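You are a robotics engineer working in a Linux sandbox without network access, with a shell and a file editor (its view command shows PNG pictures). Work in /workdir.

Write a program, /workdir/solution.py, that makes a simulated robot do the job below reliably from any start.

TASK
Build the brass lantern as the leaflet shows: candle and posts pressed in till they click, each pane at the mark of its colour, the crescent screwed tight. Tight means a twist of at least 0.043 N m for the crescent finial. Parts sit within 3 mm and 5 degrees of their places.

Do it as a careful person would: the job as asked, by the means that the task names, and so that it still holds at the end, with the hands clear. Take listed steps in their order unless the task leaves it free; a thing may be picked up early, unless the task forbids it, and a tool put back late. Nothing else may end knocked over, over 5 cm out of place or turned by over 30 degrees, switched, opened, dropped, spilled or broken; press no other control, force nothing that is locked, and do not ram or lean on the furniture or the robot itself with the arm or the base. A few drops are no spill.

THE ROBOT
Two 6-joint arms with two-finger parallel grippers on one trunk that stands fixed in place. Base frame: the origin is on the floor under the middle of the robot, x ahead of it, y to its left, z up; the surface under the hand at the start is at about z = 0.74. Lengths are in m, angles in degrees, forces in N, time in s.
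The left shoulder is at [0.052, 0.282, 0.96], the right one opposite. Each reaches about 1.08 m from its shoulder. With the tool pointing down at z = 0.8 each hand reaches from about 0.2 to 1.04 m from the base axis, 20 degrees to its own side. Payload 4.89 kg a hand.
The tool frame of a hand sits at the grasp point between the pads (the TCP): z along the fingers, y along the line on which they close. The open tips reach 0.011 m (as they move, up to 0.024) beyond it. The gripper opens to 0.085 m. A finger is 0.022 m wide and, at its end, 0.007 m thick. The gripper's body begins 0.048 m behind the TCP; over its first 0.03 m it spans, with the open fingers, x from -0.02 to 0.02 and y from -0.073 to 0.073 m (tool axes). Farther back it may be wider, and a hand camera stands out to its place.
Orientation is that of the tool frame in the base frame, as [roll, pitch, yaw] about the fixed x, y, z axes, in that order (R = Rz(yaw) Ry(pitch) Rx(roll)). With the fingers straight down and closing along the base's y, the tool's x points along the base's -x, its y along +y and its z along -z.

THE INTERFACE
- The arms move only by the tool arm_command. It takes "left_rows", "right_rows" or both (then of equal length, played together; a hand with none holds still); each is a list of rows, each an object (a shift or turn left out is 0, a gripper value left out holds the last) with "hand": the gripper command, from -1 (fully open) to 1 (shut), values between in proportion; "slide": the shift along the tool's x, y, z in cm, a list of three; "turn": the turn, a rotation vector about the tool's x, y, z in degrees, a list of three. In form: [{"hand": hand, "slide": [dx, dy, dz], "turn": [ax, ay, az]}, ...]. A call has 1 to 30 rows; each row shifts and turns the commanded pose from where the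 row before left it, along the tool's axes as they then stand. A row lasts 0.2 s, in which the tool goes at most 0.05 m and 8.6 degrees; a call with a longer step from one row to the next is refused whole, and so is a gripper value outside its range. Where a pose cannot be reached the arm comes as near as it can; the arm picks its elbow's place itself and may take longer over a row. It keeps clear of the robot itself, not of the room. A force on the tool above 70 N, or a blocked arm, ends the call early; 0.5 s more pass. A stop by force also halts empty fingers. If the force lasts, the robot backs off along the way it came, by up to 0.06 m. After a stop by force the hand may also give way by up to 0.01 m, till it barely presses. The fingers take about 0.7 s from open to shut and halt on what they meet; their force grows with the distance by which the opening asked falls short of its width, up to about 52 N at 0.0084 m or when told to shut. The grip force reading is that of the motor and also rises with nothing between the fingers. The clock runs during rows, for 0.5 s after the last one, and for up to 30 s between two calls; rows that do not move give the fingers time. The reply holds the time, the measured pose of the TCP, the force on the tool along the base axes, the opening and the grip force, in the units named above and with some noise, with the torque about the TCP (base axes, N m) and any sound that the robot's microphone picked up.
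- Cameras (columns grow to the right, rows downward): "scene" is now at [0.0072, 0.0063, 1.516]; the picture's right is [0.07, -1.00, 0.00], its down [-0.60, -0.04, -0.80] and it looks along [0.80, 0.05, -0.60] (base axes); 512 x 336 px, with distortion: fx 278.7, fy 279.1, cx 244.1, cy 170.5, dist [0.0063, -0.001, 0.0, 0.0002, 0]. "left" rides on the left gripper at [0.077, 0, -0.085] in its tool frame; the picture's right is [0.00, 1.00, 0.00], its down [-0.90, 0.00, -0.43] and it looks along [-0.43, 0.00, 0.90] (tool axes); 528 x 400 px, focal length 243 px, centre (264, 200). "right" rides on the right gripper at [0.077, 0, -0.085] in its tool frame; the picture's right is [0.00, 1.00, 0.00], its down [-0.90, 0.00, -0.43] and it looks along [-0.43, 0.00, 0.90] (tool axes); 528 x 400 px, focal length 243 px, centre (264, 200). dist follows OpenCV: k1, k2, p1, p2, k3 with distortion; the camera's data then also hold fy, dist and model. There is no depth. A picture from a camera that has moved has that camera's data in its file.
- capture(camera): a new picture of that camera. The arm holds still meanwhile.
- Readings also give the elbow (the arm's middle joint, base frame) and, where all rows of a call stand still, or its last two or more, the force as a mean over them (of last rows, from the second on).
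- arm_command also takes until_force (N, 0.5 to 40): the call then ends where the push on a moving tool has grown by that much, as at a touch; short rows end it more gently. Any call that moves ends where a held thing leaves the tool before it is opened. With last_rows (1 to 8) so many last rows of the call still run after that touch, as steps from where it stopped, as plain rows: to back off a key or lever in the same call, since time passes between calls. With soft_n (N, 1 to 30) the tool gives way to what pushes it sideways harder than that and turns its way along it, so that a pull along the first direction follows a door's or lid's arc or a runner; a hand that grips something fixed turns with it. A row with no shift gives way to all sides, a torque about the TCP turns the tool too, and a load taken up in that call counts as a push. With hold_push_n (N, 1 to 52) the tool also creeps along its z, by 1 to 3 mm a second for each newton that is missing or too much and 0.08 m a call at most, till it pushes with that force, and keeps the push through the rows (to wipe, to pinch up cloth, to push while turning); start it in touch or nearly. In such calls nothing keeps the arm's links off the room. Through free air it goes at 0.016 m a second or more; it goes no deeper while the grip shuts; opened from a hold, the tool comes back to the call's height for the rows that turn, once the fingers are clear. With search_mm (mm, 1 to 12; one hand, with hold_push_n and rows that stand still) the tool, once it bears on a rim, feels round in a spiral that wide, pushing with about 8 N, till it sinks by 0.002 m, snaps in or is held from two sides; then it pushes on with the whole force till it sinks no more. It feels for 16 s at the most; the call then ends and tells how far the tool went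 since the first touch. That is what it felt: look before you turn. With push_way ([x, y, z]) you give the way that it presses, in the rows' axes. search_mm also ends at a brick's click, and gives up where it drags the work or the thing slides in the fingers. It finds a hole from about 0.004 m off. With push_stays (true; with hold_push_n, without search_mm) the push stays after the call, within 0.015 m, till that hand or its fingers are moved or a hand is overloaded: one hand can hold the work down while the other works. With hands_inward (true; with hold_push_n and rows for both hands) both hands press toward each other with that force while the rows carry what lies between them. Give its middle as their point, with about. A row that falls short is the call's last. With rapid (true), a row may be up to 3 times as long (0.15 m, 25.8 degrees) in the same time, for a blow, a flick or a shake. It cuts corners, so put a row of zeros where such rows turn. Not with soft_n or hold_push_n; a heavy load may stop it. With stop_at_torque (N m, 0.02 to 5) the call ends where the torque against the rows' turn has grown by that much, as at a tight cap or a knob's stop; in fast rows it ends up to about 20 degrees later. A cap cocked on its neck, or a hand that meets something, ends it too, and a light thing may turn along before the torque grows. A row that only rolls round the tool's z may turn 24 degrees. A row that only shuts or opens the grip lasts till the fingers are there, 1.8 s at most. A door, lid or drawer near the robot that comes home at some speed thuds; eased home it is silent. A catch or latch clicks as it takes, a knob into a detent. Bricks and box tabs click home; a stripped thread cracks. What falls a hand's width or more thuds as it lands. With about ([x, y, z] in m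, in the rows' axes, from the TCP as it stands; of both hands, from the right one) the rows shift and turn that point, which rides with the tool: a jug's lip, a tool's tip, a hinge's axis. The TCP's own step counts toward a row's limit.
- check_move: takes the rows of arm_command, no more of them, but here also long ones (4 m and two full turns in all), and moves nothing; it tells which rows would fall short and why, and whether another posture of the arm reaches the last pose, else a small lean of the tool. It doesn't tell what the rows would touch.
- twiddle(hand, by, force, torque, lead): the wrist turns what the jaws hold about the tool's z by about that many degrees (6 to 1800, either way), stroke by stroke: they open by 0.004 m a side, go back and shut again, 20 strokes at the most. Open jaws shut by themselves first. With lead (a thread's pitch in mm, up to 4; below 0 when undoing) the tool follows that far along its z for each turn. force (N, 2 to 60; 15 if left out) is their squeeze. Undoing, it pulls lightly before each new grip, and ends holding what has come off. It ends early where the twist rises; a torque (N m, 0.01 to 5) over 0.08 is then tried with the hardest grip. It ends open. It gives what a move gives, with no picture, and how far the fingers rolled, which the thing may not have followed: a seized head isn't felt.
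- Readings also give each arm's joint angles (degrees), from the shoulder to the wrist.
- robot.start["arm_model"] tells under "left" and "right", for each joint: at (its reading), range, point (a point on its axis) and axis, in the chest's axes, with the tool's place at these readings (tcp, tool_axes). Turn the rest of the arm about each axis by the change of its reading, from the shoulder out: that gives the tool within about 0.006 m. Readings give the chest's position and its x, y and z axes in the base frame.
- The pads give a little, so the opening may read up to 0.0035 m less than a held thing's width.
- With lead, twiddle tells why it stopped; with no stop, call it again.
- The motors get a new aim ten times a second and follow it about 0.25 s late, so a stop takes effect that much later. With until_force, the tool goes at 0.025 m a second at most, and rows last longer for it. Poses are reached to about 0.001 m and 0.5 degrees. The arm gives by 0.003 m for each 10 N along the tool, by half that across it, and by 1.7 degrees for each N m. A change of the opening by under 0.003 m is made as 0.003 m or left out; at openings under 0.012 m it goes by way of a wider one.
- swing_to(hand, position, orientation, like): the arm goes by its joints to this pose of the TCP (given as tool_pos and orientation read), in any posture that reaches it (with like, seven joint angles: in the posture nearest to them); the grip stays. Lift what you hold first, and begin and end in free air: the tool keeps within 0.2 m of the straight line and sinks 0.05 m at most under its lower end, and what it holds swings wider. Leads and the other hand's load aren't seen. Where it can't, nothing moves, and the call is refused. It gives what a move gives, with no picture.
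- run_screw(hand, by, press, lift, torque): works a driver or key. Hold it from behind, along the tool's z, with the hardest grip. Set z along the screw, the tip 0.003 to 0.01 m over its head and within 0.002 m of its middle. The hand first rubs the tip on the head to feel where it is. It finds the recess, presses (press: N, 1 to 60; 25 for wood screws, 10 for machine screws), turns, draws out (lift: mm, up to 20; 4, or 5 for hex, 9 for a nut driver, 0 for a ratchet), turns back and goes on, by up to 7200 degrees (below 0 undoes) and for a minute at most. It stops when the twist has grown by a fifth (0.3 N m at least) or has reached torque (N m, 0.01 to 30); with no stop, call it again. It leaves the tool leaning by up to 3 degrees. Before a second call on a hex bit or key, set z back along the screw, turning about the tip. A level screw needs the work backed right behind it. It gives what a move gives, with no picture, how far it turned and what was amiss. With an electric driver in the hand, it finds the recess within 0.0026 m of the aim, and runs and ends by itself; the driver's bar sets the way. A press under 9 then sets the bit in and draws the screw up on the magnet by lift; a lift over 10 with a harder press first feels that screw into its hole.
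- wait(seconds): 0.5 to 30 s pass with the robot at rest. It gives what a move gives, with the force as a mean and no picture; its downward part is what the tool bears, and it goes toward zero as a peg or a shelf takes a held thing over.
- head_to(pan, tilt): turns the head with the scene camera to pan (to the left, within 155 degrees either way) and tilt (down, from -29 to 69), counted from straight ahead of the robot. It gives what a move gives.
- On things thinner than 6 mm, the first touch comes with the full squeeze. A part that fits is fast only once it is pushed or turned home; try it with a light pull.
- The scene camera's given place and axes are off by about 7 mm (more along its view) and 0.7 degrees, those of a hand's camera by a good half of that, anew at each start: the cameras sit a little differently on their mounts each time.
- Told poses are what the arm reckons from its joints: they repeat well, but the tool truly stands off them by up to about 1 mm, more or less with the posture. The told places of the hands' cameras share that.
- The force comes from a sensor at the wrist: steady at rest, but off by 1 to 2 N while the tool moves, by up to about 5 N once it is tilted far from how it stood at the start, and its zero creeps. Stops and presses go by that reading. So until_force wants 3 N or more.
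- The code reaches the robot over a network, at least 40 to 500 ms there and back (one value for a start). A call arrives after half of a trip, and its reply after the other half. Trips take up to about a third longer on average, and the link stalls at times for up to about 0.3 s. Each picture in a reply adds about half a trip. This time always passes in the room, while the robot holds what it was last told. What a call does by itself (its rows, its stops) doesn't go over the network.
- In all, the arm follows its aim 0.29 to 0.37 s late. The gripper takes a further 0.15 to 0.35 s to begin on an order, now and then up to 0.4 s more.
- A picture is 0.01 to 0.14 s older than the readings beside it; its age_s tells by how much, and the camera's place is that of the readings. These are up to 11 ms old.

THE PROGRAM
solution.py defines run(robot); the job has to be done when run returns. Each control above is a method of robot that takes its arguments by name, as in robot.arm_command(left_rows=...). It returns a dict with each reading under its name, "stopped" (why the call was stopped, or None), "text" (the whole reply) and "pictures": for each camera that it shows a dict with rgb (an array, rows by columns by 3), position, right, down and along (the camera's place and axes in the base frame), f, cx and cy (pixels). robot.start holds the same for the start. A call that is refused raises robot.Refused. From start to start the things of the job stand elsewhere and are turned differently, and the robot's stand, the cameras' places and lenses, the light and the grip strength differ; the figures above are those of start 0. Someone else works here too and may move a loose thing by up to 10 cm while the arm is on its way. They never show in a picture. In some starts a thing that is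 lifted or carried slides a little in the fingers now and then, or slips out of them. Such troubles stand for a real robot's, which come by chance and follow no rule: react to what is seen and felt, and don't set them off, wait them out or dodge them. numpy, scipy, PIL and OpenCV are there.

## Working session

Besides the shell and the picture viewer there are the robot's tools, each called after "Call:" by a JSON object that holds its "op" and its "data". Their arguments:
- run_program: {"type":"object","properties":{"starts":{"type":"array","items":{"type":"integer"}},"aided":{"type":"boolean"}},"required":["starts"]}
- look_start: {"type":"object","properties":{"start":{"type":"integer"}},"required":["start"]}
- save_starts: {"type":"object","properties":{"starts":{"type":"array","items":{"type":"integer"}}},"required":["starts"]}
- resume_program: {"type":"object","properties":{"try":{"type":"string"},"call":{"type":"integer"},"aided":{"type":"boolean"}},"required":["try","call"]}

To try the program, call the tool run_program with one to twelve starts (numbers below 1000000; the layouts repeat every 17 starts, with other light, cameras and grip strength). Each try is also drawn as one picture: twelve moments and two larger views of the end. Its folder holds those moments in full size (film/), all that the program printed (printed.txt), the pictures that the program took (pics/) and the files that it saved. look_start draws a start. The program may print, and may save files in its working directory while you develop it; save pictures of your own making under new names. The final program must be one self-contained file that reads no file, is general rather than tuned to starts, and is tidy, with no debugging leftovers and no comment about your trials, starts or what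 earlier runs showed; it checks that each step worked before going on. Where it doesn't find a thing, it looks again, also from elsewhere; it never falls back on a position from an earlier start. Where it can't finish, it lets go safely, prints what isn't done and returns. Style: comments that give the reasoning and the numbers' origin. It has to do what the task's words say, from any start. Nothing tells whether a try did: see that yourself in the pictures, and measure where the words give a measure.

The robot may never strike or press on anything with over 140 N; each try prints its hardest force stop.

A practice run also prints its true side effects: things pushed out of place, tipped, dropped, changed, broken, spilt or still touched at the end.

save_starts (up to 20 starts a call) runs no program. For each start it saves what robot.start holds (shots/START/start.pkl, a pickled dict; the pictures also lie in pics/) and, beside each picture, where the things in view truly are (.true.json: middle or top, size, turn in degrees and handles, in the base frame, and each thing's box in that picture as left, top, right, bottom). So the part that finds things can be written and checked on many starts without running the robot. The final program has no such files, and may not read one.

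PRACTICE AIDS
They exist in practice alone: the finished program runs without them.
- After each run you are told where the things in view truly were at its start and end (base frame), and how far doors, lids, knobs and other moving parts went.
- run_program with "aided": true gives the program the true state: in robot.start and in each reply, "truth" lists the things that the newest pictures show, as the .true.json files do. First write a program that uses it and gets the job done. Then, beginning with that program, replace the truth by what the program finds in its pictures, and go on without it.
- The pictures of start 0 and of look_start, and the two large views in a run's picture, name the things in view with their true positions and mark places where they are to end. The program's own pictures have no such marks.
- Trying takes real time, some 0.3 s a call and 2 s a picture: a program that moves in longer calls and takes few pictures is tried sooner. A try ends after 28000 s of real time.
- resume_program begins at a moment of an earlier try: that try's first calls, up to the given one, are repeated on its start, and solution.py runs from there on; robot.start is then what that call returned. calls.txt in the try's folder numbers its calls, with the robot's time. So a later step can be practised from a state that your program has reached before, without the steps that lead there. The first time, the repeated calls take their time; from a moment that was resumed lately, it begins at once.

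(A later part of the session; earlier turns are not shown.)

Call:
{"op": "run_program", "data": {"starts": [1,2,4,5,6,7,8,9,10,11,12,13], "aided": true}}

```text
start 1: the program ran to its end; ended at 656 s after 220 calls; force stops 0; side effects: none; picture: runs/018_start1/film.png
truly, at the start (base frame, m): lantern base middle [0.861, 0.01, 0.754], turned -97.0 degrees; red pane middle [0.763, -0.146, 0.798], turned -90.0 degrees; green pane middle [0.827, -0.276, 0.798], turned -90.0 degrees; blue pane middle [0.763, -0.211, 0.798], turned -90.0 degrees; red pane middle [0.827, -0.211, 0.798], turned -90.0 degrees; green pane middle [0.763, -0.276, 0.798], turned -90.0 degrees; blue pane middle [0.827, -0.146, 0.798], turned -90.0 degrees; lantern crown middle [0.993, 0.222, 0.747], turned 84.0 degrees; lantern dome middle [1.027, -0.056, 0.781], turned 164.0 degrees; battery candle middle [0.778, 0.146, 0.758], turned -27.0 degrees; lantern post middle [0.816, 0.349, 0.806], turned -97.0 degrees; lantern post middle [0.809, 0.294, 0.806], turned -97.0 degrees; lantern post middle [0.802, 0.24, 0.806], turned -97.0 degrees; lantern post middle [0.871, 0.342, 0.806], turned -97.0 degrees; lantern post middle [0.865, 0.287, 0.806], turned -97.0 degrees; lantern post middle [0.858, 0.233, 0.806], turned -97.0 degrees
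truly, at the end (base frame, m): lantern base middle [0.806, 0.015, 0.754], turned -98.0 degrees; red pane middle [0.763, -0.146, 0.798], turned -90.0 degrees; green pane middle [0.827, -0.276, 0.798], turned -90.0 degrees; blue pane middle [0.763, -0.211, 0.798], turned -90.0 degrees; red pane middle [0.827, -0.211, 0.798], turned -90.0 degrees; green pane middle [0.763, -0.276, 0.798], turned -90.0 degrees; blue pane middle [0.827, -0.146, 0.798], turned -90.0 degrees; lantern crown middle [0.993, 0.222, 0.747], turned 84.0 degrees; lantern dome middle [1.027, -0.056, 0.781], turned 164.0 degrees; battery candle middle [0.638, 0.245, 0.758], turned 34.0 degrees; lantern post middle [0.816, 0.349, 0.806], turned -97.0 degrees; lantern post middle [0.809, 0.294, 0.806], turned -97.0 degrees; lantern post middle [0.802, 0.24, 0.806], turned -97.0 degrees; lantern post middle [0.871, 0.342, 0.806], turned -97.0 degrees; lantern post middle [0.865, 0.287, 0.806], turned -97.0 degrees; lantern post middle [0.858, 0.233, 0.806], turned -97.0 degrees
[73] Trying again: the candle had to be moved to where it can be gripped well.
[95] Trying again: the candle had to be moved to where it can be gripped well.
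[108] Trying again: the candle isn't where it was.
[130] Trying again: the candle had to be moved to where it can be gripped well.
[152] Trying again: the candle had to be moved to where it can be gripped well.
[174] Trying again: the candle had to be moved to where it can be gripped well.
[196] Trying again: the candle had to be moved to where it can be gripped well.
[218] Giving up: the candle had to be moved to where it can be gripped well. Not done: candle, posts, panes, crown, dome, crescent.

start 2: the program did not end by itself; ended at 139 s after 62 calls; force stops 0; side effects: none; picture: runs/018_start2/film.png
truly, at the start (base frame, m): lantern base middle [0.843, -0.029, 0.754], turned -114.0 degrees; red pane middle [0.888, -0.204, 0.798], turned -82.0 degrees; green pane middle [0.969, -0.324, 0.798], turned -82.0 degrees; blue pane middle [0.897, -0.269, 0.798], turned -82.0 degrees; red pane middle [0.96, -0.26, 0.798], turned -82.0 degrees; green pane middle [0.906, -0.333, 0.798], turned -82.0 degrees; blue pane middle [0.952, -0.196, 0.798], turned -82.0 degrees; lantern crown middle [1.016, 0.137, 0.747], turned -87.0 degrees; lantern dome middle [1.003, -0.039, 0.781], turned -98.0 degrees; battery candle middle [0.855, 0.162, 0.758], turned -85.0 degrees; lantern post middle [0.845, 0.368, 0.806], turned -80.0 degrees; lantern post middle [0.854, 0.314, 0.806], turned -80.0 degrees; lantern post middle [0.864, 0.259, 0.806], turned -80.0 degrees; lantern post middle [0.9, 0.378, 0.806], turned -80.0 degrees; lantern post middle [0.91, 0.324, 0.806], turned -80.0 degrees; lantern post middle [0.919, 0.269, 0.806], turned -80.0 degrees
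truly, at the end (base frame, m): lantern base middle [0.702, 0.078, 0.754], turned -114.0 degrees; red pane middle [0.888, -0.204, 0.798], turned -82.0 degrees; green pane middle [0.969, -0.324, 0.798], turned -82.0 degrees; blue pane middle [0.897, -0.269, 0.798], turned -82.0 degrees; red pane middle [0.96, -0.26, 0.798], turned -82.0 degrees; green pane middle [0.906, -0.333, 0.798], turned -82.0 degrees; blue pane middle [0.952, -0.196, 0.798], turned -82.0 degrees; lantern crown middle [1.016, 0.137, 0.747], turned -87.0 degrees; lantern dome middle [1.003, -0.039, 0.781], turned -98.0 degrees; battery candle middle [0.855, 0.162, 0.758], turned -85.0 degrees; lantern post middle [0.845, 0.368, 0.806], turned -80.0 degrees; lantern post middle [0.854, 0.314, 0.806], turned -80.0 degrees; lantern post middle [0.864, 0.259, 0.806], turned -80.0 degrees; lantern post middle [0.9, 0.378, 0.806], turned -80.0 degrees; lantern post middle [0.91, 0.324, 0.806], turned -80.0 degrees; lantern post middle [0.919, 0.269, 0.806], turned -80.0 degrees

start 4: the program ran to its end; ended at 482 s after 202 calls; force stops 0; side effects: none; picture: runs/018_start4/film.png
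truly, at the start (base frame, m): lantern base middle [0.761, -0.079, 0.754], turned -72.0 degrees; red pane middle [0.769, -0.248, 0.798], turned -79.0 degrees; green pane middle [0.857, -0.362, 0.798], turned -79.0 degrees; blue pane middle [0.782, -0.311, 0.798], turned -79.0 degrees; red pane middle [0.845, -0.299, 0.798], turned -79.0 degrees; green pane middle [0.795, -0.375, 0.798], turned -79.0 degrees; blue pane middle [0.832, -0.235, 0.798], turned -79.0 degrees; lantern crown middle [0.952, 0.185, 0.747], turned -101.0 degrees; lantern dome middle [0.98, -0.07, 0.781], turned -46.0 degrees; battery candle middle [0.789, 0.114, 0.758], turned -165.0 degrees; lantern post middle [0.73, 0.296, 0.806], turned -67.0 degrees; lantern post middle [0.751, 0.245, 0.806], turned -67.0 degrees; lantern post middle [0.772, 0.194, 0.806], turned -67.0 degrees; lantern post middle [0.782, 0.317, 0.806], turned -67.0 degrees; lantern post middle [0.803, 0.267, 0.806], turned -67.0 degrees; lantern post middle [0.824, 0.216, 0.806], turned -67.0 degrees
truly, at the end (base frame, m): lantern base middle [0.703, -0.028, 0.754], turned -72.0 degrees; red pane middle [0.769, -0.248, 0.798], turned -79.0 degrees; green pane middle [0.857, -0.362, 0.798], turned -79.0 degrees; blue pane middle [0.782, -0.311, 0.798], turned -79.0 degrees; red pane middle [0.845, -0.299, 0.798], turned -79.0 degrees; green pane middle [0.795, -0.375, 0.798], turned -79.0 degrees; blue pane middle [0.832, -0.235, 0.798], turned -79.0 degrees; lantern crown middle [0.952, 0.185, 0.747], turned -101.0 degrees; lantern dome middle [0.98, -0.07, 0.781], turned -46.0 degrees; battery candle middle [0.891, 0.455, 0.758], turned 69.0 degrees; lantern post middle [0.73, 0.296, 0.806], turned -67.0 degrees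; lantern post middle [0.751, 0.245, 0.806], turned -67.0 degrees; lantern post middle [0.772, 0.194, 0.806], turned -67.0 degrees; lantern post middle [0.803, 0.267, 0.806], turned -67.0 degrees; lantern post middle [0.824, 0.216, 0.806], turned -67.0 degrees; crescent finial middle [1.007, -0.207, 0.748], turned -122.0 degrees
[73] Trying again: the candle had to be moved to where it can be gripped well.
[89] Trying again: the candle had to be moved to where it can be gripped well.
[105] Trying again: the candle had to be moved to where it can be gripped well.
[121] Trying again: the candle had to be moved to where it can be gripped well.
[137] Trying again: the candle had to be moved to where it can be gripped well.
[144] Trying again: the candle isn't where it was.
[160] Trying again: the candle had to be moved to where it can be gripped well.
[200] Giving up: the candle had to be moved to where it can be gripped well. Not done: candle, posts, panes, crown, dome, crescent.

start 5: the program ran to its end; ended at 1039 s after 563 calls; force stops 0; side effects: none; picture: runs/018_start5/film.png
truly, at the start (base frame, m): lantern base middle [0.885, -0.07, 0.754], turned -90.0 degrees; red pane middle [0.777, -0.312, 0.798], turned -93.0 degrees; green pane middle [0.834, -0.445, 0.798], turned -93.0 degrees; blue pane middle [0.774, -0.376, 0.798], turned -93.0 degrees; red pane middle [0.838, -0.38, 0.798], turned -93.0 degrees; green pane middle [0.771, -0.441, 0.798], turned -93.0 degrees; blue pane middle [0.841, -0.315, 0.798], turned -93.0 degrees; lantern crown middle [1.017, 0.232, 0.747], turned -12.0 degrees; lantern dome middle [0.946, -0.403, 0.781], turned 149.0 degrees; battery candle middle [0.873, 0.065, 0.758], turned 50.0 degrees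; lantern post middle [0.82, 0.323, 0.806], turned -107.0 degrees; lantern post middle [0.804, 0.27, 0.806], turned -107.0 degrees; lantern post middle [0.788, 0.217, 0.806], turned -107.0 degrees; lantern post middle [0.874, 0.306, 0.806], turned -107.0 degrees; lantern post middle [0.858, 0.253, 0.806], turned -107.0 degrees; lantern post middle [0.841, 0.201, 0.806], turned -107.0 degrees
truly, at the end (base frame, m): lantern base middle [0.702, -0.007, 0.754], turned -91.0 degrees; red pane middle [0.677, 0.037, 0.802], turned -152.0 degrees; green pane middle [0.945, -0.068, 0.742], turned -89.0 degrees; blue pane middle [0.728, 0.036, 0.802], turned -31.0 degrees; red pane middle [0.838, -0.38, 0.798], turned -93.0 degrees; green pane middle [0.652, -0.006, 0.802], turned -91.0 degrees; blue pane middle [0.841, -0.315, 0.798], turned -93.0 degrees; lantern crown middle [1.017, 0.232, 0.747], turned -12.0 degrees; lantern dome middle [0.946, -0.403, 0.781], turned 149.0 degrees; battery candle middle [0.702, -0.007, 0.784], turned 116.0 degrees; lantern post middle [0.651, -0.035, 0.811], turned -121.0 degrees; lantern post middle [0.752, -0.037, 0.811], turned -90.0 degrees; lantern post middle [0.701, -0.065, 0.811], turned -91.0 degrees; lantern post middle [0.703, 0.051, 0.811], turned -121.0 degrees; lantern post middle [0.652, 0.023, 0.811], turned -120.0 degrees; lantern post middle [0.753, 0.021, 0.811], turned -121.0 degrees
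[422] Trying again: the pane didn't go in.
[442] Trying again: the pane didn't go in.
[461] Trying again: the pane didn't go in.
[480] Trying again: the pane didn't go in.
[500] Trying again: the pane didn't go in.
[519] Trying again: the pane didn't go in.
[538] Trying again: the pane didn't go in.
[557] Giving up: the pane didn't go in. Not done: panes, crown, dome, crescent.

start 6: the program ran to its end; ended at 537 s after 201 calls; force stops 0; side effects: none; picture: runs/018_start6/film.png
truly, at the start (base frame, m): lantern base middle [0.847, -0.048, 0.754], turned -178.0 degrees; red pane middle [0.778, -0.257, 0.798], turned -114.0 degrees; green pane middle [0.783, -0.402, 0.798], turned -114.0 degrees; blue pane middle [0.751, -0.317, 0.798], turned -114.0 degrees; red pane middle [0.81, -0.343, 0.798], turned -114.0 degrees; green pane middle [0.725, -0.376, 0.798], turned -114.0 degrees; blue pane middle [0.837, -0.284, 0.798], turned -114.0 degrees; lantern crown middle [0.981, 0.14, 0.747], turned -79.0 degrees; lantern dome middle [0.985, -0.341, 0.781], turned -98.0 degrees; battery candle middle [0.753, 0.128, 0.758], turned -2.0 degrees; lantern post middle [0.724, 0.329, 0.806], turned -73.0 degrees; lantern post middle [0.74, 0.276, 0.806], turned -73.0 degrees; lantern post middle [0.756, 0.223, 0.806], turned -73.0 degrees; lantern post middle [0.777, 0.345, 0.806], turned -73.0 degrees; lantern post middle [0.793, 0.292, 0.806], turned -73.0 degrees; lantern post middle [0.81, 0.24, 0.806], turned -73.0 degrees
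truly, at the end (base frame, m): lantern base middle [0.808, -0.029, 0.754], turned -177.0 degrees; red pane middle [0.778, -0.257, 0.798], turned -114.0 degrees; green pane middle [0.783, -0.402, 0.798], turned -114.0 degrees; blue pane middle [0.751, -0.317, 0.798], turned -114.0 degrees; red pane middle [0.81, -0.343, 0.798], turned -114.0 degrees; green pane middle [0.725, -0.376, 0.798], turned -114.0 degrees; blue pane middle [0.837, -0.284, 0.798], turned -114.0 degrees; lantern crown middle [0.981, 0.14, 0.747], turned -79.0 degrees; lantern dome middle [0.985, -0.341, 0.781], turned -98.0 degrees; battery candle middle [0.975, 0.349, 0.758], turned 86.0 degrees; lantern post middle [0.724, 0.329, 0.806], turned -73.0 degrees; lantern post middle [0.74, 0.276, 0.806], turned -73.0 degrees; lantern post middle [0.756, 0.223, 0.806], turned -73.0 degrees; lantern post middle [0.777, 0.345, 0.806], turned -73.0 degrees; lantern post middle [0.793, 0.292, 0.806], turned -73.0 degrees; crescent finial middle [0.661, -0.069, 0.748], turned -49.0 degrees
[73] Trying again: the candle had to be moved to where it can be gripped well.
[91] Trying again: the candle had to be moved to where it can be gripped well.
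[109] Trying again: the candle had to be moved to where it can be gripped well.
[127] Trying again: the candle had to be moved to where it can be gripped well.
[145] Trying again: the candle had to be moved to where it can be gripped well.
[163] Trying again: the candle had to be moved to where it can be gripped well.
[181] Trying again: the candle had to be moved to where it can be gripped well.
[199] Giving up: the candle had to be moved to where it can be gripped well. Not done: candle, posts, panes, crown, dome, crescent.

start 7: the program ran to its end; ended at 87 s after 39 calls; force stops 0; side effects: none; picture: runs/018_start7/film.png
truly, at the start (base frame, m): lantern base middle [0.913, -0.179, 0.754], turned -145.0 degrees; red pane middle [0.847, -0.369, 0.798], turned -90.0 degrees; green pane middle [0.912, -0.498, 0.798], turned -90.0 degrees; blue pane middle [0.848, -0.434, 0.798], turned -90.0 degrees; red pane middle [0.912, -0.433, 0.798], turned -90.0 degrees; green pane middle [0.848, -0.499, 0.798], turned -90.0 degrees; blue pane middle [0.911, -0.368, 0.798], turned -90.0 degrees; lantern crown middle [1.005, 0.018, 0.747], turned -90.0 degrees; lantern dome middle [0.734, -0.165, 0.781], turned -165.0 degrees; battery candle middle [0.897, 0.077, 0.758], turned -75.0 degrees; lantern post middle [0.73, 0.108, 0.806], turned -94.0 degrees; lantern post middle [0.727, 0.053, 0.806], turned -94.0 degrees; lantern post middle [0.724, -0.002, 0.806], turned -94.0 degrees; lantern post middle [0.786, 0.104, 0.806], turned -94.0 degrees; lantern post middle [0.783, 0.049, 0.806], turned -94.0 degrees; lantern post middle [0.779, -0.006, 0.806], turned -94.0 degrees
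truly, at the end (base frame, m): lantern base middle [0.933, -0.196, 0.754], turned -146.0 degrees; red pane middle [0.847, -0.369, 0.798], turned -90.0 degrees; green pane middle [0.912, -0.498, 0.798], turned -90.0 degrees; blue pane middle [0.848, -0.434, 0.798], turned -90.0 degrees; red pane middle [0.912, -0.433, 0.798], turned -90.0 degrees; green pane middle [0.848, -0.499, 0.798], turned -90.0 degrees; blue pane middle [0.911, -0.368, 0.798], turned -90.0 degrees; lantern crown middle [1.005, 0.018, 0.747], turned -90.0 degrees; lantern dome middle [0.734, -0.165, 0.781], turned -165.0 degrees; battery candle middle [0.897, 0.077, 0.758], turned -75.0 degrees; lantern post middle [0.73, 0.108, 0.806], turned -94.0 degrees; lantern post middle [0.727, 0.053, 0.806], turned -94.0 degrees; lantern post middle [0.724, -0.002, 0.806], turned -94.0 degrees; lantern post middle [0.786, 0.104, 0.806], turned -94.0 degrees; lantern post middle [0.783, 0.049, 0.806], turned -94.0 degrees; lantern post middle [0.779, -0.006, 0.806], turned -94.0 degrees
[34] Trying again: there is no place to set the base down.
[34] Trying again: there is no place to set the base down.
[34] Trying again: there is no place to set the base down.
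[34] Trying again: there is no place to set the base down.
[34] Trying again: there is no place to set the base down.
[34] Trying again: there is no place to set the base down.
[34] Trying again: there is no place to set the base down.
[34] Giving up: there is no place to set the base down. Not done: base, candle, posts, panes, crown, dome, crescent.

start 8: the program ran to its end; ended at 1041 s after 581 calls; force stops 0; side effects: none; picture: runs/018_start8/film.png
truly, at the start (base frame, m): lantern base middle [0.882, -0.037, 0.754], turned 102.0 degrees; red pane middle [0.782, -0.187, 0.798], turned -98.0 degrees; green pane middle [0.828, -0.324, 0.798], turned -98.0 degrees; blue pane middle [0.773, -0.251, 0.798], turned -98.0 degrees; red pane middle [0.837, -0.26, 0.798], turned -98.0 degrees; green pane middle [0.765, -0.316, 0.798], turned -98.0 degrees; blue pane middle [0.845, -0.195, 0.798], turned -98.0 degrees; lantern crown middle [1.019, 0.245, 0.747], turned -62.0 degrees; lantern dome middle [0.983, -0.313, 0.781], turned 118.0 degrees; battery candle middle [0.77, 0.147, 0.758], turned -74.0 degrees; lantern post middle [0.744, 0.339, 0.806], turned -57.0 degrees; lantern post middle [0.774, 0.293, 0.806], turned -57.0 degrees; lantern post middle [0.804, 0.247, 0.806], turned -57.0 degrees; lantern post middle [0.791, 0.369, 0.806], turned -57.0 degrees; lantern post middle [0.821, 0.323, 0.806], turned -57.0 degrees; lantern post middle [0.851, 0.278, 0.806], turned -57.0 degrees
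truly, at the end (base frame, m): lantern base middle [0.764, -0.008, 0.754], turned 101.0 degrees; red pane middle [0.731, 0.03, 0.802], turned -139.0 degrees; green pane middle [0.715, -0.018, 0.802], turned -79.0 degrees; blue pane middle [0.781, 0.04, 0.802], turned -19.0 degrees; red pane middle [0.682, 0.182, 0.79], turned -141.0 degrees; green pane middle [0.814, 0.002, 0.802], turned -78.0 degrees; blue pane middle [0.845, -0.195, 0.798], turned -98.0 degrees; lantern crown middle [1.019, 0.245, 0.747], turned -62.0 degrees; lantern dome middle [0.983, -0.313, 0.781], turned 118.0 degrees; battery candle middle [0.764, -0.008, 0.784], turned 98.0 degrees; lantern post middle [0.776, -0.064, 0.811], turned -49.0 degrees; lantern post middle [0.721, -0.046, 0.811], turned -48.0 degrees; lantern post middle [0.709, 0.011, 0.811], turned -79.0 degrees; lantern post middle [0.819, -0.026, 0.811], turned -47.0 degrees; lantern post middle [0.808, 0.031, 0.811], turned -78.0 degrees; lantern post middle [0.753, 0.049, 0.811], turned -80.0 degrees
[452] Trying again: the pane didn't go in.
[471] Trying again: the pane didn't go in.
[490] Trying again: the pane didn't go in.
[498] Trying again: the pane didn't come to stand over its place.
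[517] Trying again: the pane didn't go in.
[536] Trying again: the pane didn't go in.
[555] Trying again: the pane didn't go in.
[574] Giving up: the pane didn't go in. Not done: panes, crown, dome, crescent.

start 9: the program ran to its end; ended at 237 s after 111 calls; force stops 0; side effects: none; picture: runs/018_start9/film.png
truly, at the start (base frame, m): lantern base middle [0.855, -0.048, 0.754], turned -83.0 degrees; red pane middle [0.86, -0.206, 0.798], turned -115.0 degrees; green pane middle [0.864, -0.351, 0.798], turned -115.0 degrees; blue pane middle [0.833, -0.265, 0.798], turned -115.0 degrees; red pane middle [0.891, -0.292, 0.798], turned -115.0 degrees; green pane middle [0.806, -0.325, 0.798], turned -115.0 degrees; blue pane middle [0.918, -0.233, 0.798], turned -115.0 degrees; lantern crown middle [1.026, 0.109, 0.747], turned -93.0 degrees; lantern dome middle [1.019, -0.072, 0.781], turned -23.0 degrees; battery candle middle [0.754, 0.094, 0.758], turned 50.0 degrees; lantern post middle [0.853, 0.342, 0.806], turned -85.0 degrees; lantern post middle [0.858, 0.287, 0.806], turned -85.0 degrees; lantern post middle [0.863, 0.233, 0.806], turned -85.0 degrees; lantern post middle [0.909, 0.347, 0.806], turned -85.0 degrees; lantern post middle [0.914, 0.292, 0.806], turned -85.0 degrees; lantern post middle [0.919, 0.238, 0.806], turned -85.0 degrees
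truly, at the end (base frame, m): lantern base middle [0.703, -0.069, 0.754], turned -83.0 degrees; red pane middle [0.86, -0.206, 0.798], turned -115.0 degrees; green pane middle [0.864, -0.351, 0.798], turned -115.0 degrees; blue pane middle [0.833, -0.265, 0.798], turned -115.0 degrees; red pane middle [0.891, -0.292, 0.798], turned -115.0 degrees; green pane middle [0.806, -0.325, 0.798], turned -115.0 degrees; blue pane middle [0.918, -0.233, 0.798], turned -115.0 degrees; lantern crown middle [1.026, 0.109, 0.747], turned -93.0 degrees; lantern dome middle [1.019, -0.072, 0.781], turned -23.0 degrees; battery candle middle [0.681, 0.162, 0.772], turned 158.0 degrees; lantern post middle [0.853, 0.342, 0.806], turned -85.0 degrees; lantern post middle [0.858, 0.287, 0.806], turned -85.0 degrees; lantern post middle [0.863, 0.233, 0.806], turned -85.0 degrees; lantern post middle [0.909, 0.347, 0.806], turned -85.0 degrees; lantern post middle [0.914, 0.292, 0.806], turned -85.0 degrees; lantern post middle [0.919, 0.238, 0.806], turned -85.0 degrees
[85] Trying again: the candle can't be made out in the hand.
[88] Trying again: the candle can't be made out in the hand.
[91] Trying again: the candle can't be made out in the hand.
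[94] Trying again: the candle can't be made out in the hand.
[97] Trying again: the candle can't be made out in the hand.
[100] Trying again: the candle can't be made out in the hand.
[103] Trying again: the candle can't be made out in the hand.
[106] Giving up: the candle can't be made out in the hand. Not done: candle, posts, panes, crown, dome, crescent.

start 10: the program ran to its end; ended at 1306 s after 641 calls; force stops 0; side effects: none; picture: runs/018_start10/film.png
truly, at the start (base frame, m): lantern base middle [0.844, -0.032, 0.754], turned 177.0 degrees; red pane middle [0.862, -0.18, 0.798], turned -89.0 degrees; green pane middle [0.929, -0.309, 0.798], turned -89.0 degrees; blue pane middle [0.863, -0.245, 0.798], turned -89.0 degrees; red pane middle [0.927, -0.244, 0.798], turned -89.0 degrees; green pane middle [0.865, -0.31, 0.798], turned -89.0 degrees; blue pane middle [0.926, -0.179, 0.798], turned -89.0 degrees; lantern crown middle [1.009, 0.162, 0.747], turned -78.0 degrees; lantern dome middle [1.027, -0.048, 0.781], turned -63.0 degrees; battery candle middle [0.873, 0.121, 0.758], turned 109.0 degrees; lantern post middle [0.814, 0.361, 0.806], turned -90.0 degrees; lantern post middle [0.815, 0.306, 0.806], turned -90.0 degrees; lantern post middle [0.815, 0.251, 0.806], turned -90.0 degrees; lantern post middle [0.87, 0.362, 0.806], turned -90.0 degrees; lantern post middle [0.871, 0.307, 0.806], turned -90.0 degrees; lantern post middle [0.871, 0.252, 0.806], turned -90.0 degrees
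truly, at the end (base frame, m): lantern base middle [0.681, -0.111, 0.754], turned 177.0 degrees; red pane middle [0.725, -0.088, 0.802], turned -63.0 degrees; green pane middle [0.679, -0.162, 0.802], turned -3.0 degrees; blue pane middle [0.638, -0.085, 0.802], turned -123.0 degrees; red pane middle [0.638, -0.134, 0.802], turned -63.0 degrees; green pane middle [0.684, -0.064, 0.802], turned 177.0 degrees; lantern crown middle [0.681, -0.11, 0.855], turned -63.0 degrees; lantern dome middle [0.681, -0.11, 0.896], turned -65.0 degrees; lantern post middle [0.708, -0.163, 0.811], turned 178.0 degrees; lantern post middle [0.65, -0.16, 0.811], turned -154.0 degrees; lantern post middle [0.739, -0.114, 0.811], turned -123.0 degrees; lantern post middle [0.623, -0.109, 0.811], turned -122.0 degrees; lantern post middle [0.713, -0.063, 0.811], turned -123.0 degrees; lantern post middle [0.655, -0.06, 0.811], turned -123.0 degrees; crescent finial middle [0.681, -0.11, 0.952], turned -36.0 degrees; drilled block middle [0.843, 0.306, 0.752], turned -90.0 degrees
[639] Done: crescent.

start 11: the program ran to its end; ended at 1235 s after 637 calls; force stops 0; side effects: none; picture: runs/018_start11/film.png
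truly, at the start (base frame, m): lantern base middle [0.769, 0.04, 0.754], turned -56.0 degrees; red pane middle [0.825, -0.126, 0.798], turned -87.0 degrees; green pane middle [0.896, -0.252, 0.798], turned -87.0 degrees; blue pane middle [0.829, -0.191, 0.798], turned -87.0 degrees; red pane middle [0.893, -0.187, 0.798], turned -87.0 degrees; green pane middle [0.832, -0.256, 0.798], turned -87.0 degrees; blue pane middle [0.889, -0.123, 0.798], turned -87.0 degrees; lantern crown middle [0.997, 0.251, 0.747], turned -89.0 degrees; lantern dome middle [1.012, -0.125, 0.781], turned 151.0 degrees; battery candle middle [0.865, 0.242, 0.758], turned 94.0 degrees; lantern post middle [0.837, 0.451, 0.806], turned -99.0 degrees; lantern post middle [0.828, 0.396, 0.806], turned -99.0 degrees; lantern post middle [0.819, 0.342, 0.806], turned -99.0 degrees; lantern post middle [0.892, 0.442, 0.806], turned -99.0 degrees; lantern post middle [0.883, 0.387, 0.806], turned -99.0 degrees; lantern post middle [0.875, 0.333, 0.806], turned -99.0 degrees
truly, at the end (base frame, m): lantern base middle [0.723, 0.055, 0.754], turned -56.0 degrees; red pane middle [0.679, 0.078, 0.802], turned -116.0 degrees; green pane middle [0.68, 0.027, 0.802], turned -56.0 degrees; blue pane middle [0.726, 0.002, 0.802], turned 4.0 degrees; lantern crown middle [0.723, 0.055, 0.855], turned -57.0 degrees; lantern dome middle [0.723, 0.055, 0.896], turned -179.0 degrees; battery candle middle [0.723, 0.055, 0.784], turned 126.0 degrees; lantern post middle [0.666, 0.051, 0.811], turned -176.0 degrees; lantern post middle [0.755, 0.007, 0.811], turned -145.0 degrees; lantern post middle [0.698, 0.003, 0.811], turned -175.0 degrees; lantern post middle [0.691, 0.103, 0.811], turned -147.0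 degrees; crescent finial middle [0.723, 0.055, 0.952], turned -59.0 degrees; drilled block middle [0.856, 0.392, 0.752], turned -99.0 degrees; grooved block middle [0.86, -0.189, 0.753], turned -87.0 degrees
[635] Done: crescent.

start 12: the program ran to its end; ended at 1442 s after 645 calls; force stops 0; side effects: none; picture: runs/018_start12/film.png
truly, at the start (base frame, m): lantern base middle [0.885, -0.02, 0.754], turned -90.0 degrees; red pane middle [0.846, -0.174, 0.798], turned -109.0 degrees; green pane middle [0.865, -0.318, 0.798], turned -109.0 degrees; blue pane middle [0.825, -0.236, 0.798], turned -109.0 degrees; red pane middle [0.886, -0.256, 0.798], turned -109.0 degrees; green pane middle [0.804, -0.297, 0.798], turned -109.0 degrees; blue pane middle [0.907, -0.195, 0.798], turned -109.0 degrees; lantern crown middle [1.013, 0.113, 0.747], turned -93.0 degrees; lantern dome middle [1.027, -0.194, 0.781], turned 3.0 degrees; battery candle middle [0.756, 0.118, 0.758], turned -16.0 degrees; lantern post middle [0.907, 0.364, 0.806], turned -100.0 degrees; lantern post middle [0.898, 0.31, 0.806], turned -100.0 degrees; lantern post middle [0.888, 0.256, 0.806], turned -100.0 degrees; lantern post middle [0.962, 0.354, 0.806], turned -100.0 degrees; lantern post middle [0.953, 0.3, 0.806], turned -100.0 degrees; lantern post middle [0.943, 0.246, 0.806], turned -100.0 degrees
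truly, at the end (base frame, m): lantern base middle [0.659, -0.131, 0.754], turned -97.0 degrees; red pane middle [0.639, -0.085, 0.802], turned -157.0 degrees; red pane middle [0.679, -0.177, 0.802], turned -157.0 degrees; green pane middle [0.608, -0.126, 0.802], turned -97.0 degrees; blue pane middle [0.63, -0.172, 0.802], turned 144.0 degrees; lantern crown middle [0.659, -0.131, 0.855], turned -98.0 degrees; lantern dome middle [0.659, -0.131, 0.896], turned 20.0 degrees; lantern post middle [0.606, -0.154, 0.811], turned -126.0 degrees; lantern post middle [0.652, -0.189, 0.811], turned -98.0 degrees; lantern post middle [0.667, -0.074, 0.811], turned -127.0 degrees; lantern post middle [0.613, -0.096, 0.811], turned -128.0 degrees; crescent finial middle [0.659, -0.131, 0.952], turned -70.0 degrees; grooved block middle [0.855, -0.246, 0.753], turned -109.0 degrees
[539] Trying again: the finial isn't where it was.
[643] Done: crescent.

start 13: the program did not end by itself; ended at 67 s after 34 calls; force stops 0; side effects: none; picture: runs/018_start13/film.png
truly, at the start (base frame, m): lantern base middle [0.857, 0.011, 0.754], turned -86.0 degrees; red pane middle [0.794, -0.228, 0.798], turned -77.0 degrees; green pane middle [0.885, -0.34, 0.798], turned -77.0 degrees; blue pane middle [0.808, -0.291, 0.798], turned -77.0 degrees; red pane middle [0.871, -0.277, 0.798], turned -77.0 degrees; green pane middle [0.823, -0.355, 0.798], turned -77.0 degrees; blue pane middle [0.857, -0.214, 0.798], turned -77.0 degrees; lantern crown middle [0.989, 0.194, 0.747], turned -81.0 degrees; lantern dome middle [0.994, -0.138, 0.781], turned 94.0 degrees; battery candle middle [0.692, 0.068, 0.758], turned 28.0 degrees; lantern post middle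 [0.79, 0.374, 0.806], turned -98.0 degrees; lantern post middle [0.782, 0.32, 0.806], turned -98.0 degrees; lantern post middle [0.774, 0.265, 0.806], turned -98.0 degrees; lantern post middle [0.846, 0.366, 0.806], turned -98.0 degrees; lantern post middle [0.838, 0.312, 0.806], turned -98.0 degrees; lantern post middle [0.83, 0.257, 0.806], turned -98.0 degrees
truly, at the end (base frame, m): lantern base middle [0.857, 0.011, 0.754], turned -86.0 degrees; red pane middle [0.794, -0.228, 0.798], turned -77.0 degrees; green pane middle [0.885, -0.34, 0.798], turned -77.0 degrees; blue pane middle [0.808, -0.291, 0.798], turned -77.0 degrees; red pane middle [0.871, -0.277, 0.798], turned -77.0 degrees; green pane middle [0.823, -0.355, 0.798], turned -77.0 degrees; blue pane middle [0.857, -0.214, 0.798], turned -77.0 degrees; lantern crown middle [0.989, 0.194, 0.747], turned -81.0 degrees; lantern dome middle [0.994, -0.138, 0.781], turned 94.0 degrees; battery candle middle [0.692, 0.068, 0.758], turned 28.0 degrees; lantern post middle [0.79, 0.374, 0.806], turned -98.0 degrees; lantern post middle [0.782, 0.32, 0.806], turned -98.0 degrees; lantern post middle [0.774, 0.265, 0.806], turned -98.0 degrees; lantern post middle [0.846, 0.366, 0.806], turned -98.0 degrees; lantern post middle [0.838, 0.312, 0.806], turned -98.0 degrees; lantern post middle [0.83, 0.257, 0.806], turned -98.0 degrees
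```

```bash
cd /workdir/runs; ls 018_start2 018_start13; for i in 2 13; do echo "== $i"; cat 018_start$i/printed.txt | tail -5; tail -4 018_start$i/log.txt | cut -c1-220; tail -3 018_start$i/calls.txt; done; for i in 5 8; do echo "== $i"; grep -n "pane" -A3 018_start$i/log.txt | sed -n '20,60p' | cut -c1-330; done
```

```text
018_start13:
calls.txt
film
film.png
log.txt
pics
printed.txt
solution.py

018_start2:
calls.txt
film
film.png
log.txt
pics
printed.txt
solution.py
state_base.pkl
== 2
[34 73s] pick base right tilt 1 w 44.9 [] F [  0.2  -0.2 -11.5]
[61 135s] calib [[('base', 1715, 0.86)], [('base', 1835, 0.72)]] [array([-0.4, -1.8, -5.7, -0. ,  0.3,  0.3]), array([-0.2,  2.2,  6. ,  0.1,  0.1, -0. ])] base [702.1  78.  753.9] (array([-0.1, -0. ,  0.1]), 0)
[61 135s] Done: base.
[61 135s] cpu 26
60 135.3 s arm_command
61 135.7 s capture
62 138.8 s arm_command
== 13
[26 38s] search dome [ 994.1 -137.4  781.5] [(380, 0.87), (384, 0.86), (395, 0.85), (104, 0.3), (114, 0.35)]
[26 38s] search candle [691.5  68.8 758. ] [(293, 0.92), (293, 0.92), (294, 0.92), (281, 0.78), (242, 0.06), (138, 0.0), (145, 0.05), (144, 0.0), (157, 0.0), (143, 0.0)]
[26 38s] search finial NOT FOUND [(306, 0.5), (306, 0.5), (259, 0.13), (290, 0.24), (266, 0.19), (258, 0.17)]
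[34 66s] search finial [ 802.2 -133.6  749. ] [(351, 0.57), (350, 0.57), (301, 0.18), (278, 0.19), (332, 0.25), (299, 0.16)]
32 63.4 s capture
33 66.3 s arm_command
34 66.6 s capture
== 5
63:[368 699s]  check pane 1.0 [[('pane', 36, 0.81), ('base', 825, 0.7)]] [-0.3 -0.4 -0.3  0.6 -0.  -0.3] truth (array([-0.5,  0.1,  0.5]), 0)
64:[375 714s] pick pane right tilt 0 w 4.3 [] F [ 0.2  0.  -0.8]
65-[379 722s]  measure True rough [ 0.4  0.4 -0.  -0.1  0.2  1.5] base [ 0.6  0.8 -0.1] [[(152, 0.81), (1096, 0.75)]]
66-[383 728s]  measure True fine [ 0.3  0.6 -0.5  0.1 -0.1  0.2] base [-0.3 -0.5  0. ] [[(40, 0.65), (936, 0.73)]]
67-[391 745s]  press True start [0.4 0.3] (-0.3 0.9 -1.0|-0 2 3) (-0.4 0.9 -1.0|-1 2 3)
68:[395 748s]  check pane 0.7 [[('pane', 31, 0.77), ('base', 922, 0.72)]] [-0.3  0.1 -0.7  0.   0.1 -0.4] truth (array([-1.2,  0.3,  1. ]), 0)
69:[402 766s] pick pane right tilt 0 w 4.3 [] F [-0.6  0.1 -0.4]
70-[406 774s]  measure True rough [-0.6  1.2 -0.4  0.1  0.3 -2.4] base [-0.5 -0.7  0. ] [[(108, 0.96), (1118, 0.7)]]
71-[410 779s]  measure True fine [-0.2  0.   0.2 -0.   0.1  0.1] base [-0.   0.4  0. ] [[(23, 0.96), (911, 0.68)]]
72-[421 799s]  press False start [-0.9  0.5] (-0.5 0.3 12.7|-1 0 4) (-0.4 0.3 12.6|-2 0 7) (-0.3 0.4 12.6|-2 -0 9) (-0.3 0.4 12.5|-1 -0 12) (-0.5 0.5 12.5|-1 -0 7)
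73:[422 802s] Trying again: the pane didn't go in.
74-[426 805s]  measure True rough [ 0.2 -0.   0.1  0.   0.2  0. ] base [ 0.2 -0.2 -0.1] [[(106, 0.98), (1123, 0.71)]]
75-[430 811s]  measure True fine [-0.3 -0.1  0.3 -0.   0.1  0. ] base [0.1 0.3 0.1] [[(27, 0.95), (909, 0.68)]]
76-[441 831s]  press False start [ 1.1 -0.2] (-0.4 -0.6 13.3|-2 0 4) (-0.2 -0.6 13.2|-2 -0 8) (-0.2 -0.6 13.2|-2 -0 9) (-0.0 -0.6 13.0|-2 -0 13) (-0.5 -0.5 12.9|-1 -1 8)
77:[442 834s] Trying again: the pane didn't go in.
78-[445 836s]  measure True rough [ 0.5  0.1  0.   0.   0.  -0.1] base [-0.2 -0.7  0. ] [[(107, 0.98), (1121, 0.72)]]
79-[449 842s]  measure True fine [-0.2 -0.5  0.  -0.1  0.1  0.2] base [0.1 0.8 0. ] [[(30, 0.94), (926, 0.68)]]
80-[460 862s]  press False start [-0.1 -0.9] (-0.2 -0.4 13.1|-0 0 3) (-0.1 -0.6 13.1|-0 0 5) (-0.0 -0.5 13.0|-1 -0 9) (0.0 -0.3 12.8|-1 -1 12) (-0.1 -0.2 12.6|0 -0 6)
81:[461 864s] Trying again: the pane didn't go in.
82-[464 866s]  measure True rough [-0.   0.5 -0.3  0.2 -0.  -0.3] base [ 0.  -0.3  0. ] [[(112, 0.97), (1124, 0.71)]]
83-[468 872s]  measure True fine [-0.1 -0.2  0.  -0.1  0.   0. ] base [-0.3  0.2  0. ] [[(29, 0.93), (910, 0.67)]]
84-[479 894s]  press False start [ 1.1 -0.1] (-0.0 -0.4 12.8|-0 1 3) (0.1 -0.3 12.7|-1 -0 6) (0.2 -0.3 12.6|-1 -0 9) (0.4 -0.2 12.5|-2 -0 12) (0.4 -0.1 12.3|-1 0 5)
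85:[480 896s] Trying again: the pane didn't go in.
86-[484 899s]  measure True rough [ 0.2  0.2 -0.2  0.1 -0.2 -0. ] base [ 0.2 -0.4  0.1] [[(107, 0.97), (1119, 0.71)]]
87-[488 905s]  measure True fine [-0.1 -0.2  0.1 -0.1  0.1 -0.1] base [-0.1  0.3 -0. ] [[(30, 0.93), (921, 0.66)]]
88-[499 925s]  press False start [-0.9 -0. ] (-0.1 -0.8 13.0|-1 -0 4) (-0.0 -0.7 12.9|-1 -1 6) (0.1 -0.7 12.8|-2 -1 10) (0.1 -0.6 12.7|-1 -1 13) (-0.0 -0.6 12.7|-1 -0 6)
89:[500 927s] Trying again: the pane didn't go in.
90-[503 931s]  measure True rough [ 0.2  0.1  0.1  0.1 -0.1  0.2] base [ 0.1 -0.4  0.1] [[(106, 0.98), (1116, 0.71)]]
91-[507 937s]  measure True fine [-0.2 -0.   0.2  0.   0.1  0. ] base [ 0.1  0.6 -0. ] [[(28, 0.94), (917, 0.67)]]
92-[518 957s]  press False start [ 0.  -0.5] (-0.1 -0.3 13.0|-2 -0 4) (-0.2 0.0 13.0|-1 0 8) (-0.1 0.1 12.9|-2 0 9) (0.1 0.3 12.6|-2 -0 12) (-0.1 0.2 12.5|-0 0 8)
93:[519 959s] Trying again: the pane didn't go in.
94-[522 961s]  measure True rough [-0.   0.  -0.3 -0.  -0.1 -0.1] base [ 0.1 -0.7  0. ] [[(106, 0.97), (1117, 0.7)]]
95-[526 967s]  measure True fine [-0.1 -0.1  0.  -0.   0.  -0.1] base [-0.2  0.5  0.1] [[(29, 0.92), (916, 0.68)]]
96-[537 987s]  press False start [0.5 0.5] (-0.3 0.3 12.9|-1 -1 4) (-0.3 0.3 12.8|-0 -1 5) (-0.2 0.2 12.7|-1 -1 9) (-0.0 0.3 12.6|-2 -2 13) (-0.0 0.4 12.6|-0 -1 5)
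97:[538 990s] Trying again: the pane didn't go in.
98-[541 992s]  measure True rough [0.1 0.2 0.  0.1 0.1 0.1] base [ 0.1 -0.4  0. ] [[(107, 0.98), (1114, 0.7)]]
99-[545 998s]  measure True fine [-0.2 -0.3  0.1 -0.1  0.1  0.1] base [ 0.   0.4 -0. ] [[(28, 0.92), (916, 0.68)]]
100-[556 1018s]  press False start [-0.4  0.6] (1.0 0.9 15.6|-1 -0 3) (1.1 0.8 15.5|-1 -0 5) (1.4 0.8 15.5|-1 -1 9) (1.4 0.9 15.5|-0 -1 13) (1.6 0.9 15.5|-1 -1 8)
101:[557 1020s] Giving up: the pane didn't go in. Not done: panes, crown, dome, crescent.
== 8
63:[373 680s]  check pane 0.6 [[('pane', 32, 0.85), ('base', 890, 0.73)]] [-0.2 -0.1 -0.5  0.2  0.4  0.2] truth (array([0.6, 0.2, 0.9]), 0)
64:[380 695s] pick pane right tilt 0 w 4.6 [] F [ 0.3 -0.6 -0.1]
65-[385 707s]  measure True rough [ 1.  -0.3 -0.6  0.  -0.3 -0.3] base [-0.4  1.  -0. ] [[(126, 0.91), (956, 0.61)]]
66-[389 712s]  measure True fine [-0.7 -0.1  0.  -0.1  0.2 -0.2] base [ 0.1 -0.4 -0.1] [[(53, 0.72), (889, 0.62)]]
67-[396 727s]  press True start [ 0.4 -0.1] (0.2 -0.3 -0.6|0 -0 3)
68:[400 730s]  check pane 0.8 [[('pane', 38, 0.71), ('base', 847, 0.59)]] [ 0.4  0.2 -0.7 -0.1 -0.1 -0.4] truth (array([-0.2,  0.1,  1.2]), 0)
69:[407 745s] pick pane right tilt 0 w 4.6 [] F [-0.1 -0.3 -0.6]
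70-[411 752s]  measure True rough [-0.4  0.7 -0.8  0.1  0.2  0.6] base [-0.7  0.5 -0. ] [[(114, 0.78), (957, 0.59)]]
71-[415 757s]  measure True fine [-0.1 -0.1  0.2 -0.  -0.   0.2] base [ 0.4 -0.7  0.1] [[(38, 0.68), (845, 0.52)]]
72-[422 772s]  press True start [-0.7  0.4] (-0.3 0.1 -0.7|-0 -0 4)
73:[426 775s]  check pane 0.4 [[('pane', 25, 0.94), ('base', 780, 0.54)]] [-0.1  0.2 -0.4 -0.   0.1 -0.7] truth (array([-0.2,  0.3,  0.8]), 0)
74:[433 789s] pick pane right tilt 0 w 4.6 [] F [ 0.1 -1.1 -0.7]
75-[437 797s]  measure True rough [-1.   1.2 -2.4  0.5 -0.9  2.3] base [-0.  -0.4 -0.2] [[(125, 0.71), (1226, 0.61)]]
76-[441 802s]  measure True fine [ 0.5 -0.6  0.6 -0.2  0.1 -0.1] base [0.1 0.4 0.1] [[(65, 0.46), (1130, 0.57)]]
77-[451 821s]  press False start [-0.1  0.3] (-0.2 -0.0 11.5|-1 -0 5) (-0.1 0.1 11.4|-1 -0 8) (-0.0 0.0 11.3|-0 -1 9) (-0.0 -0.1 10.8|0 -0 13) (-0.1 -0.1 10.8|1 -0 6)
78:[452 823s] Trying again: the pane didn't go in.
79-[455 826s]  measure True rough [-0.5  0.7  1.4  0.2  0.7  0.4] base [-0.2 -0.5 -0.1] [[(137, 0.75), (1221, 0.6)]]
80-[459 832s]  measure True fine [-0.1 -0.4  0.4 -0.2  0.2 -0.1] base [0.3 0.7 0.2] [[(71, 0.37), (1155, 0.58)]]
81-[470 851s]  press False start [ 0.8 -0.2] (0.2 0.1 13.2|-0 -0 4) (0.2 0.1 13.1|-1 -0 6) (0.4 -0.0 13.0|-1 -1 10) (0.6 -0.1 12.9|-2 -1 13) (0.4 0.0 12.9|-1 -0 6)
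82:[471 853s] Trying again: the pane didn't go in.
83-[474 855s]  measure True rough [ 0.2  0.6  0.1  0.2 -0.3  0.4] base [-0.3 -1.  -0.2] [[(135, 0.71), (1243, 0.63)]]
84-[478 862s]  measure True fine [-0.  -0.2  0.1 -0.1  0.1 -0.1] base [0.3 1.  0.1] [[(71, 0.36), (1145, 0.58)]]
85-[489 881s]  press False start [ 0.3 -0.5] (0.3 0.9 13.6|-1 0 4) (0.3 0.9 13.6|-1 0 6) (0.4 0.7 13.5|-2 -0 10) (0.4 0.7 13.3|-2 -1 14) (0.4 0.8 13.4|-0 1 6)
86:[490 883s] Trying again: the pane didn't go in.
87-[493 885s]  measure True rough [-0.   0.1  0.   0.  -0.1  0.1] base [ 0.1 -0.8 -0.1] [[(135, 0.7), (1232, 0.62)]]
88-[497 891s]  measure False fine [0. 0. 0. 0. 0. 0.] base [-0.3  0.6  0.1] [[(66, 0.35), (1152, 0.56)]]
89:[498 896s] Trying again: the pane didn't come to stand over its place.
90-[501 897s]  measure True rough [ 0.   0.1 -0.6  0.  -0.1  0.4] base [-0.  -0.3 -0.1] [[(137, 0.69), (1234, 0.59)]]
91-[505 903s]  measure True fine [ 0.2 -0.4  0.5 -0.2  0.  -0.1] base [0.1 0.3 0.2] [[(59, 0.45), (1121, 0.58)]]
92-[516 923s]  press False start [-0.3  0. ] (-0.7 -0.3 13.5|-1 0 4) (-0.6 -0.2 13.5|-1 0 6) (-0.6 -0.2 13.5|-1 0 10) (-0.3 -0.3 13.3|-1 1 13) (-0.4 -0.2 13.2|1 1 6)
93:[517 925s] Trying again: the pane didn't go in.
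94-[520 927s]  measure True rough [-0.2  0.5 -1.1  0.2 -0.   0.3] base [-0.  -0.8 -0.2] [[(135, 0.71), (1233, 0.62)]]
95-[524 933s]  measure True fine [ 0.2 -0.5  0.8 -0.2  0.1 -0. ] base [0.2 0.8 0.1] [[(66, 0.41), (1136, 0.58)]]
96-[535 952s]  press False start [ 0.1 -1. ] (0.3 0.3 13.6|-1 0 4) (0.4 0.2 13.6|-1 0 6) (0.3 0.2 13.5|-1 0 10) (0.5 0.1 13.4|-2 1 13) (0.6 0.2 13.3|-1 0 8)
97:[536 955s] Trying again: the pane didn't go in.
98-[539 957s]  measure True rough [-0.   0.3 -0.6  0.2 -0.7 -0.7] base [-0.6 -0.6 -0.1] [[(135, 0.7), (1235, 0.61)]]
99-[543 963s]  measure True fine [ 0.4 -0.3  0.8 -0.2  0.1 -0.2] base [0.4 0.8 0.1] [[(73, 0.38), (1154, 0.55)]]
100-[554 983s]  press False start [-0.4 -0.4] (-0.4 -0.1 13.3|-1 0 4) (-0.3 0.0 13.2|-1 -0 8) (-0.1 -0.2 12.9|-1 -0 9) (-0.0 -0.2 12.5|-1 -0 13) (-0.3 -0.1 12.5|1 0 6)
101:[555 985s] Trying again: the pane didn't go in.
102-[558 987s]  measure True rough [-1.   0.3 -1.6  0.1  0.7  0.2] base [-0.1 -0.4 -0.2] [[(135, 0.71), (1230, 0.63)]]
103-[562 994s]  measure True fine [ 0.  -0.4  0.6 -0.2  0.1 -0.1] base [0.2 0.1 0.2] [[(79, 0.38), (1159, 0.55)]]
```

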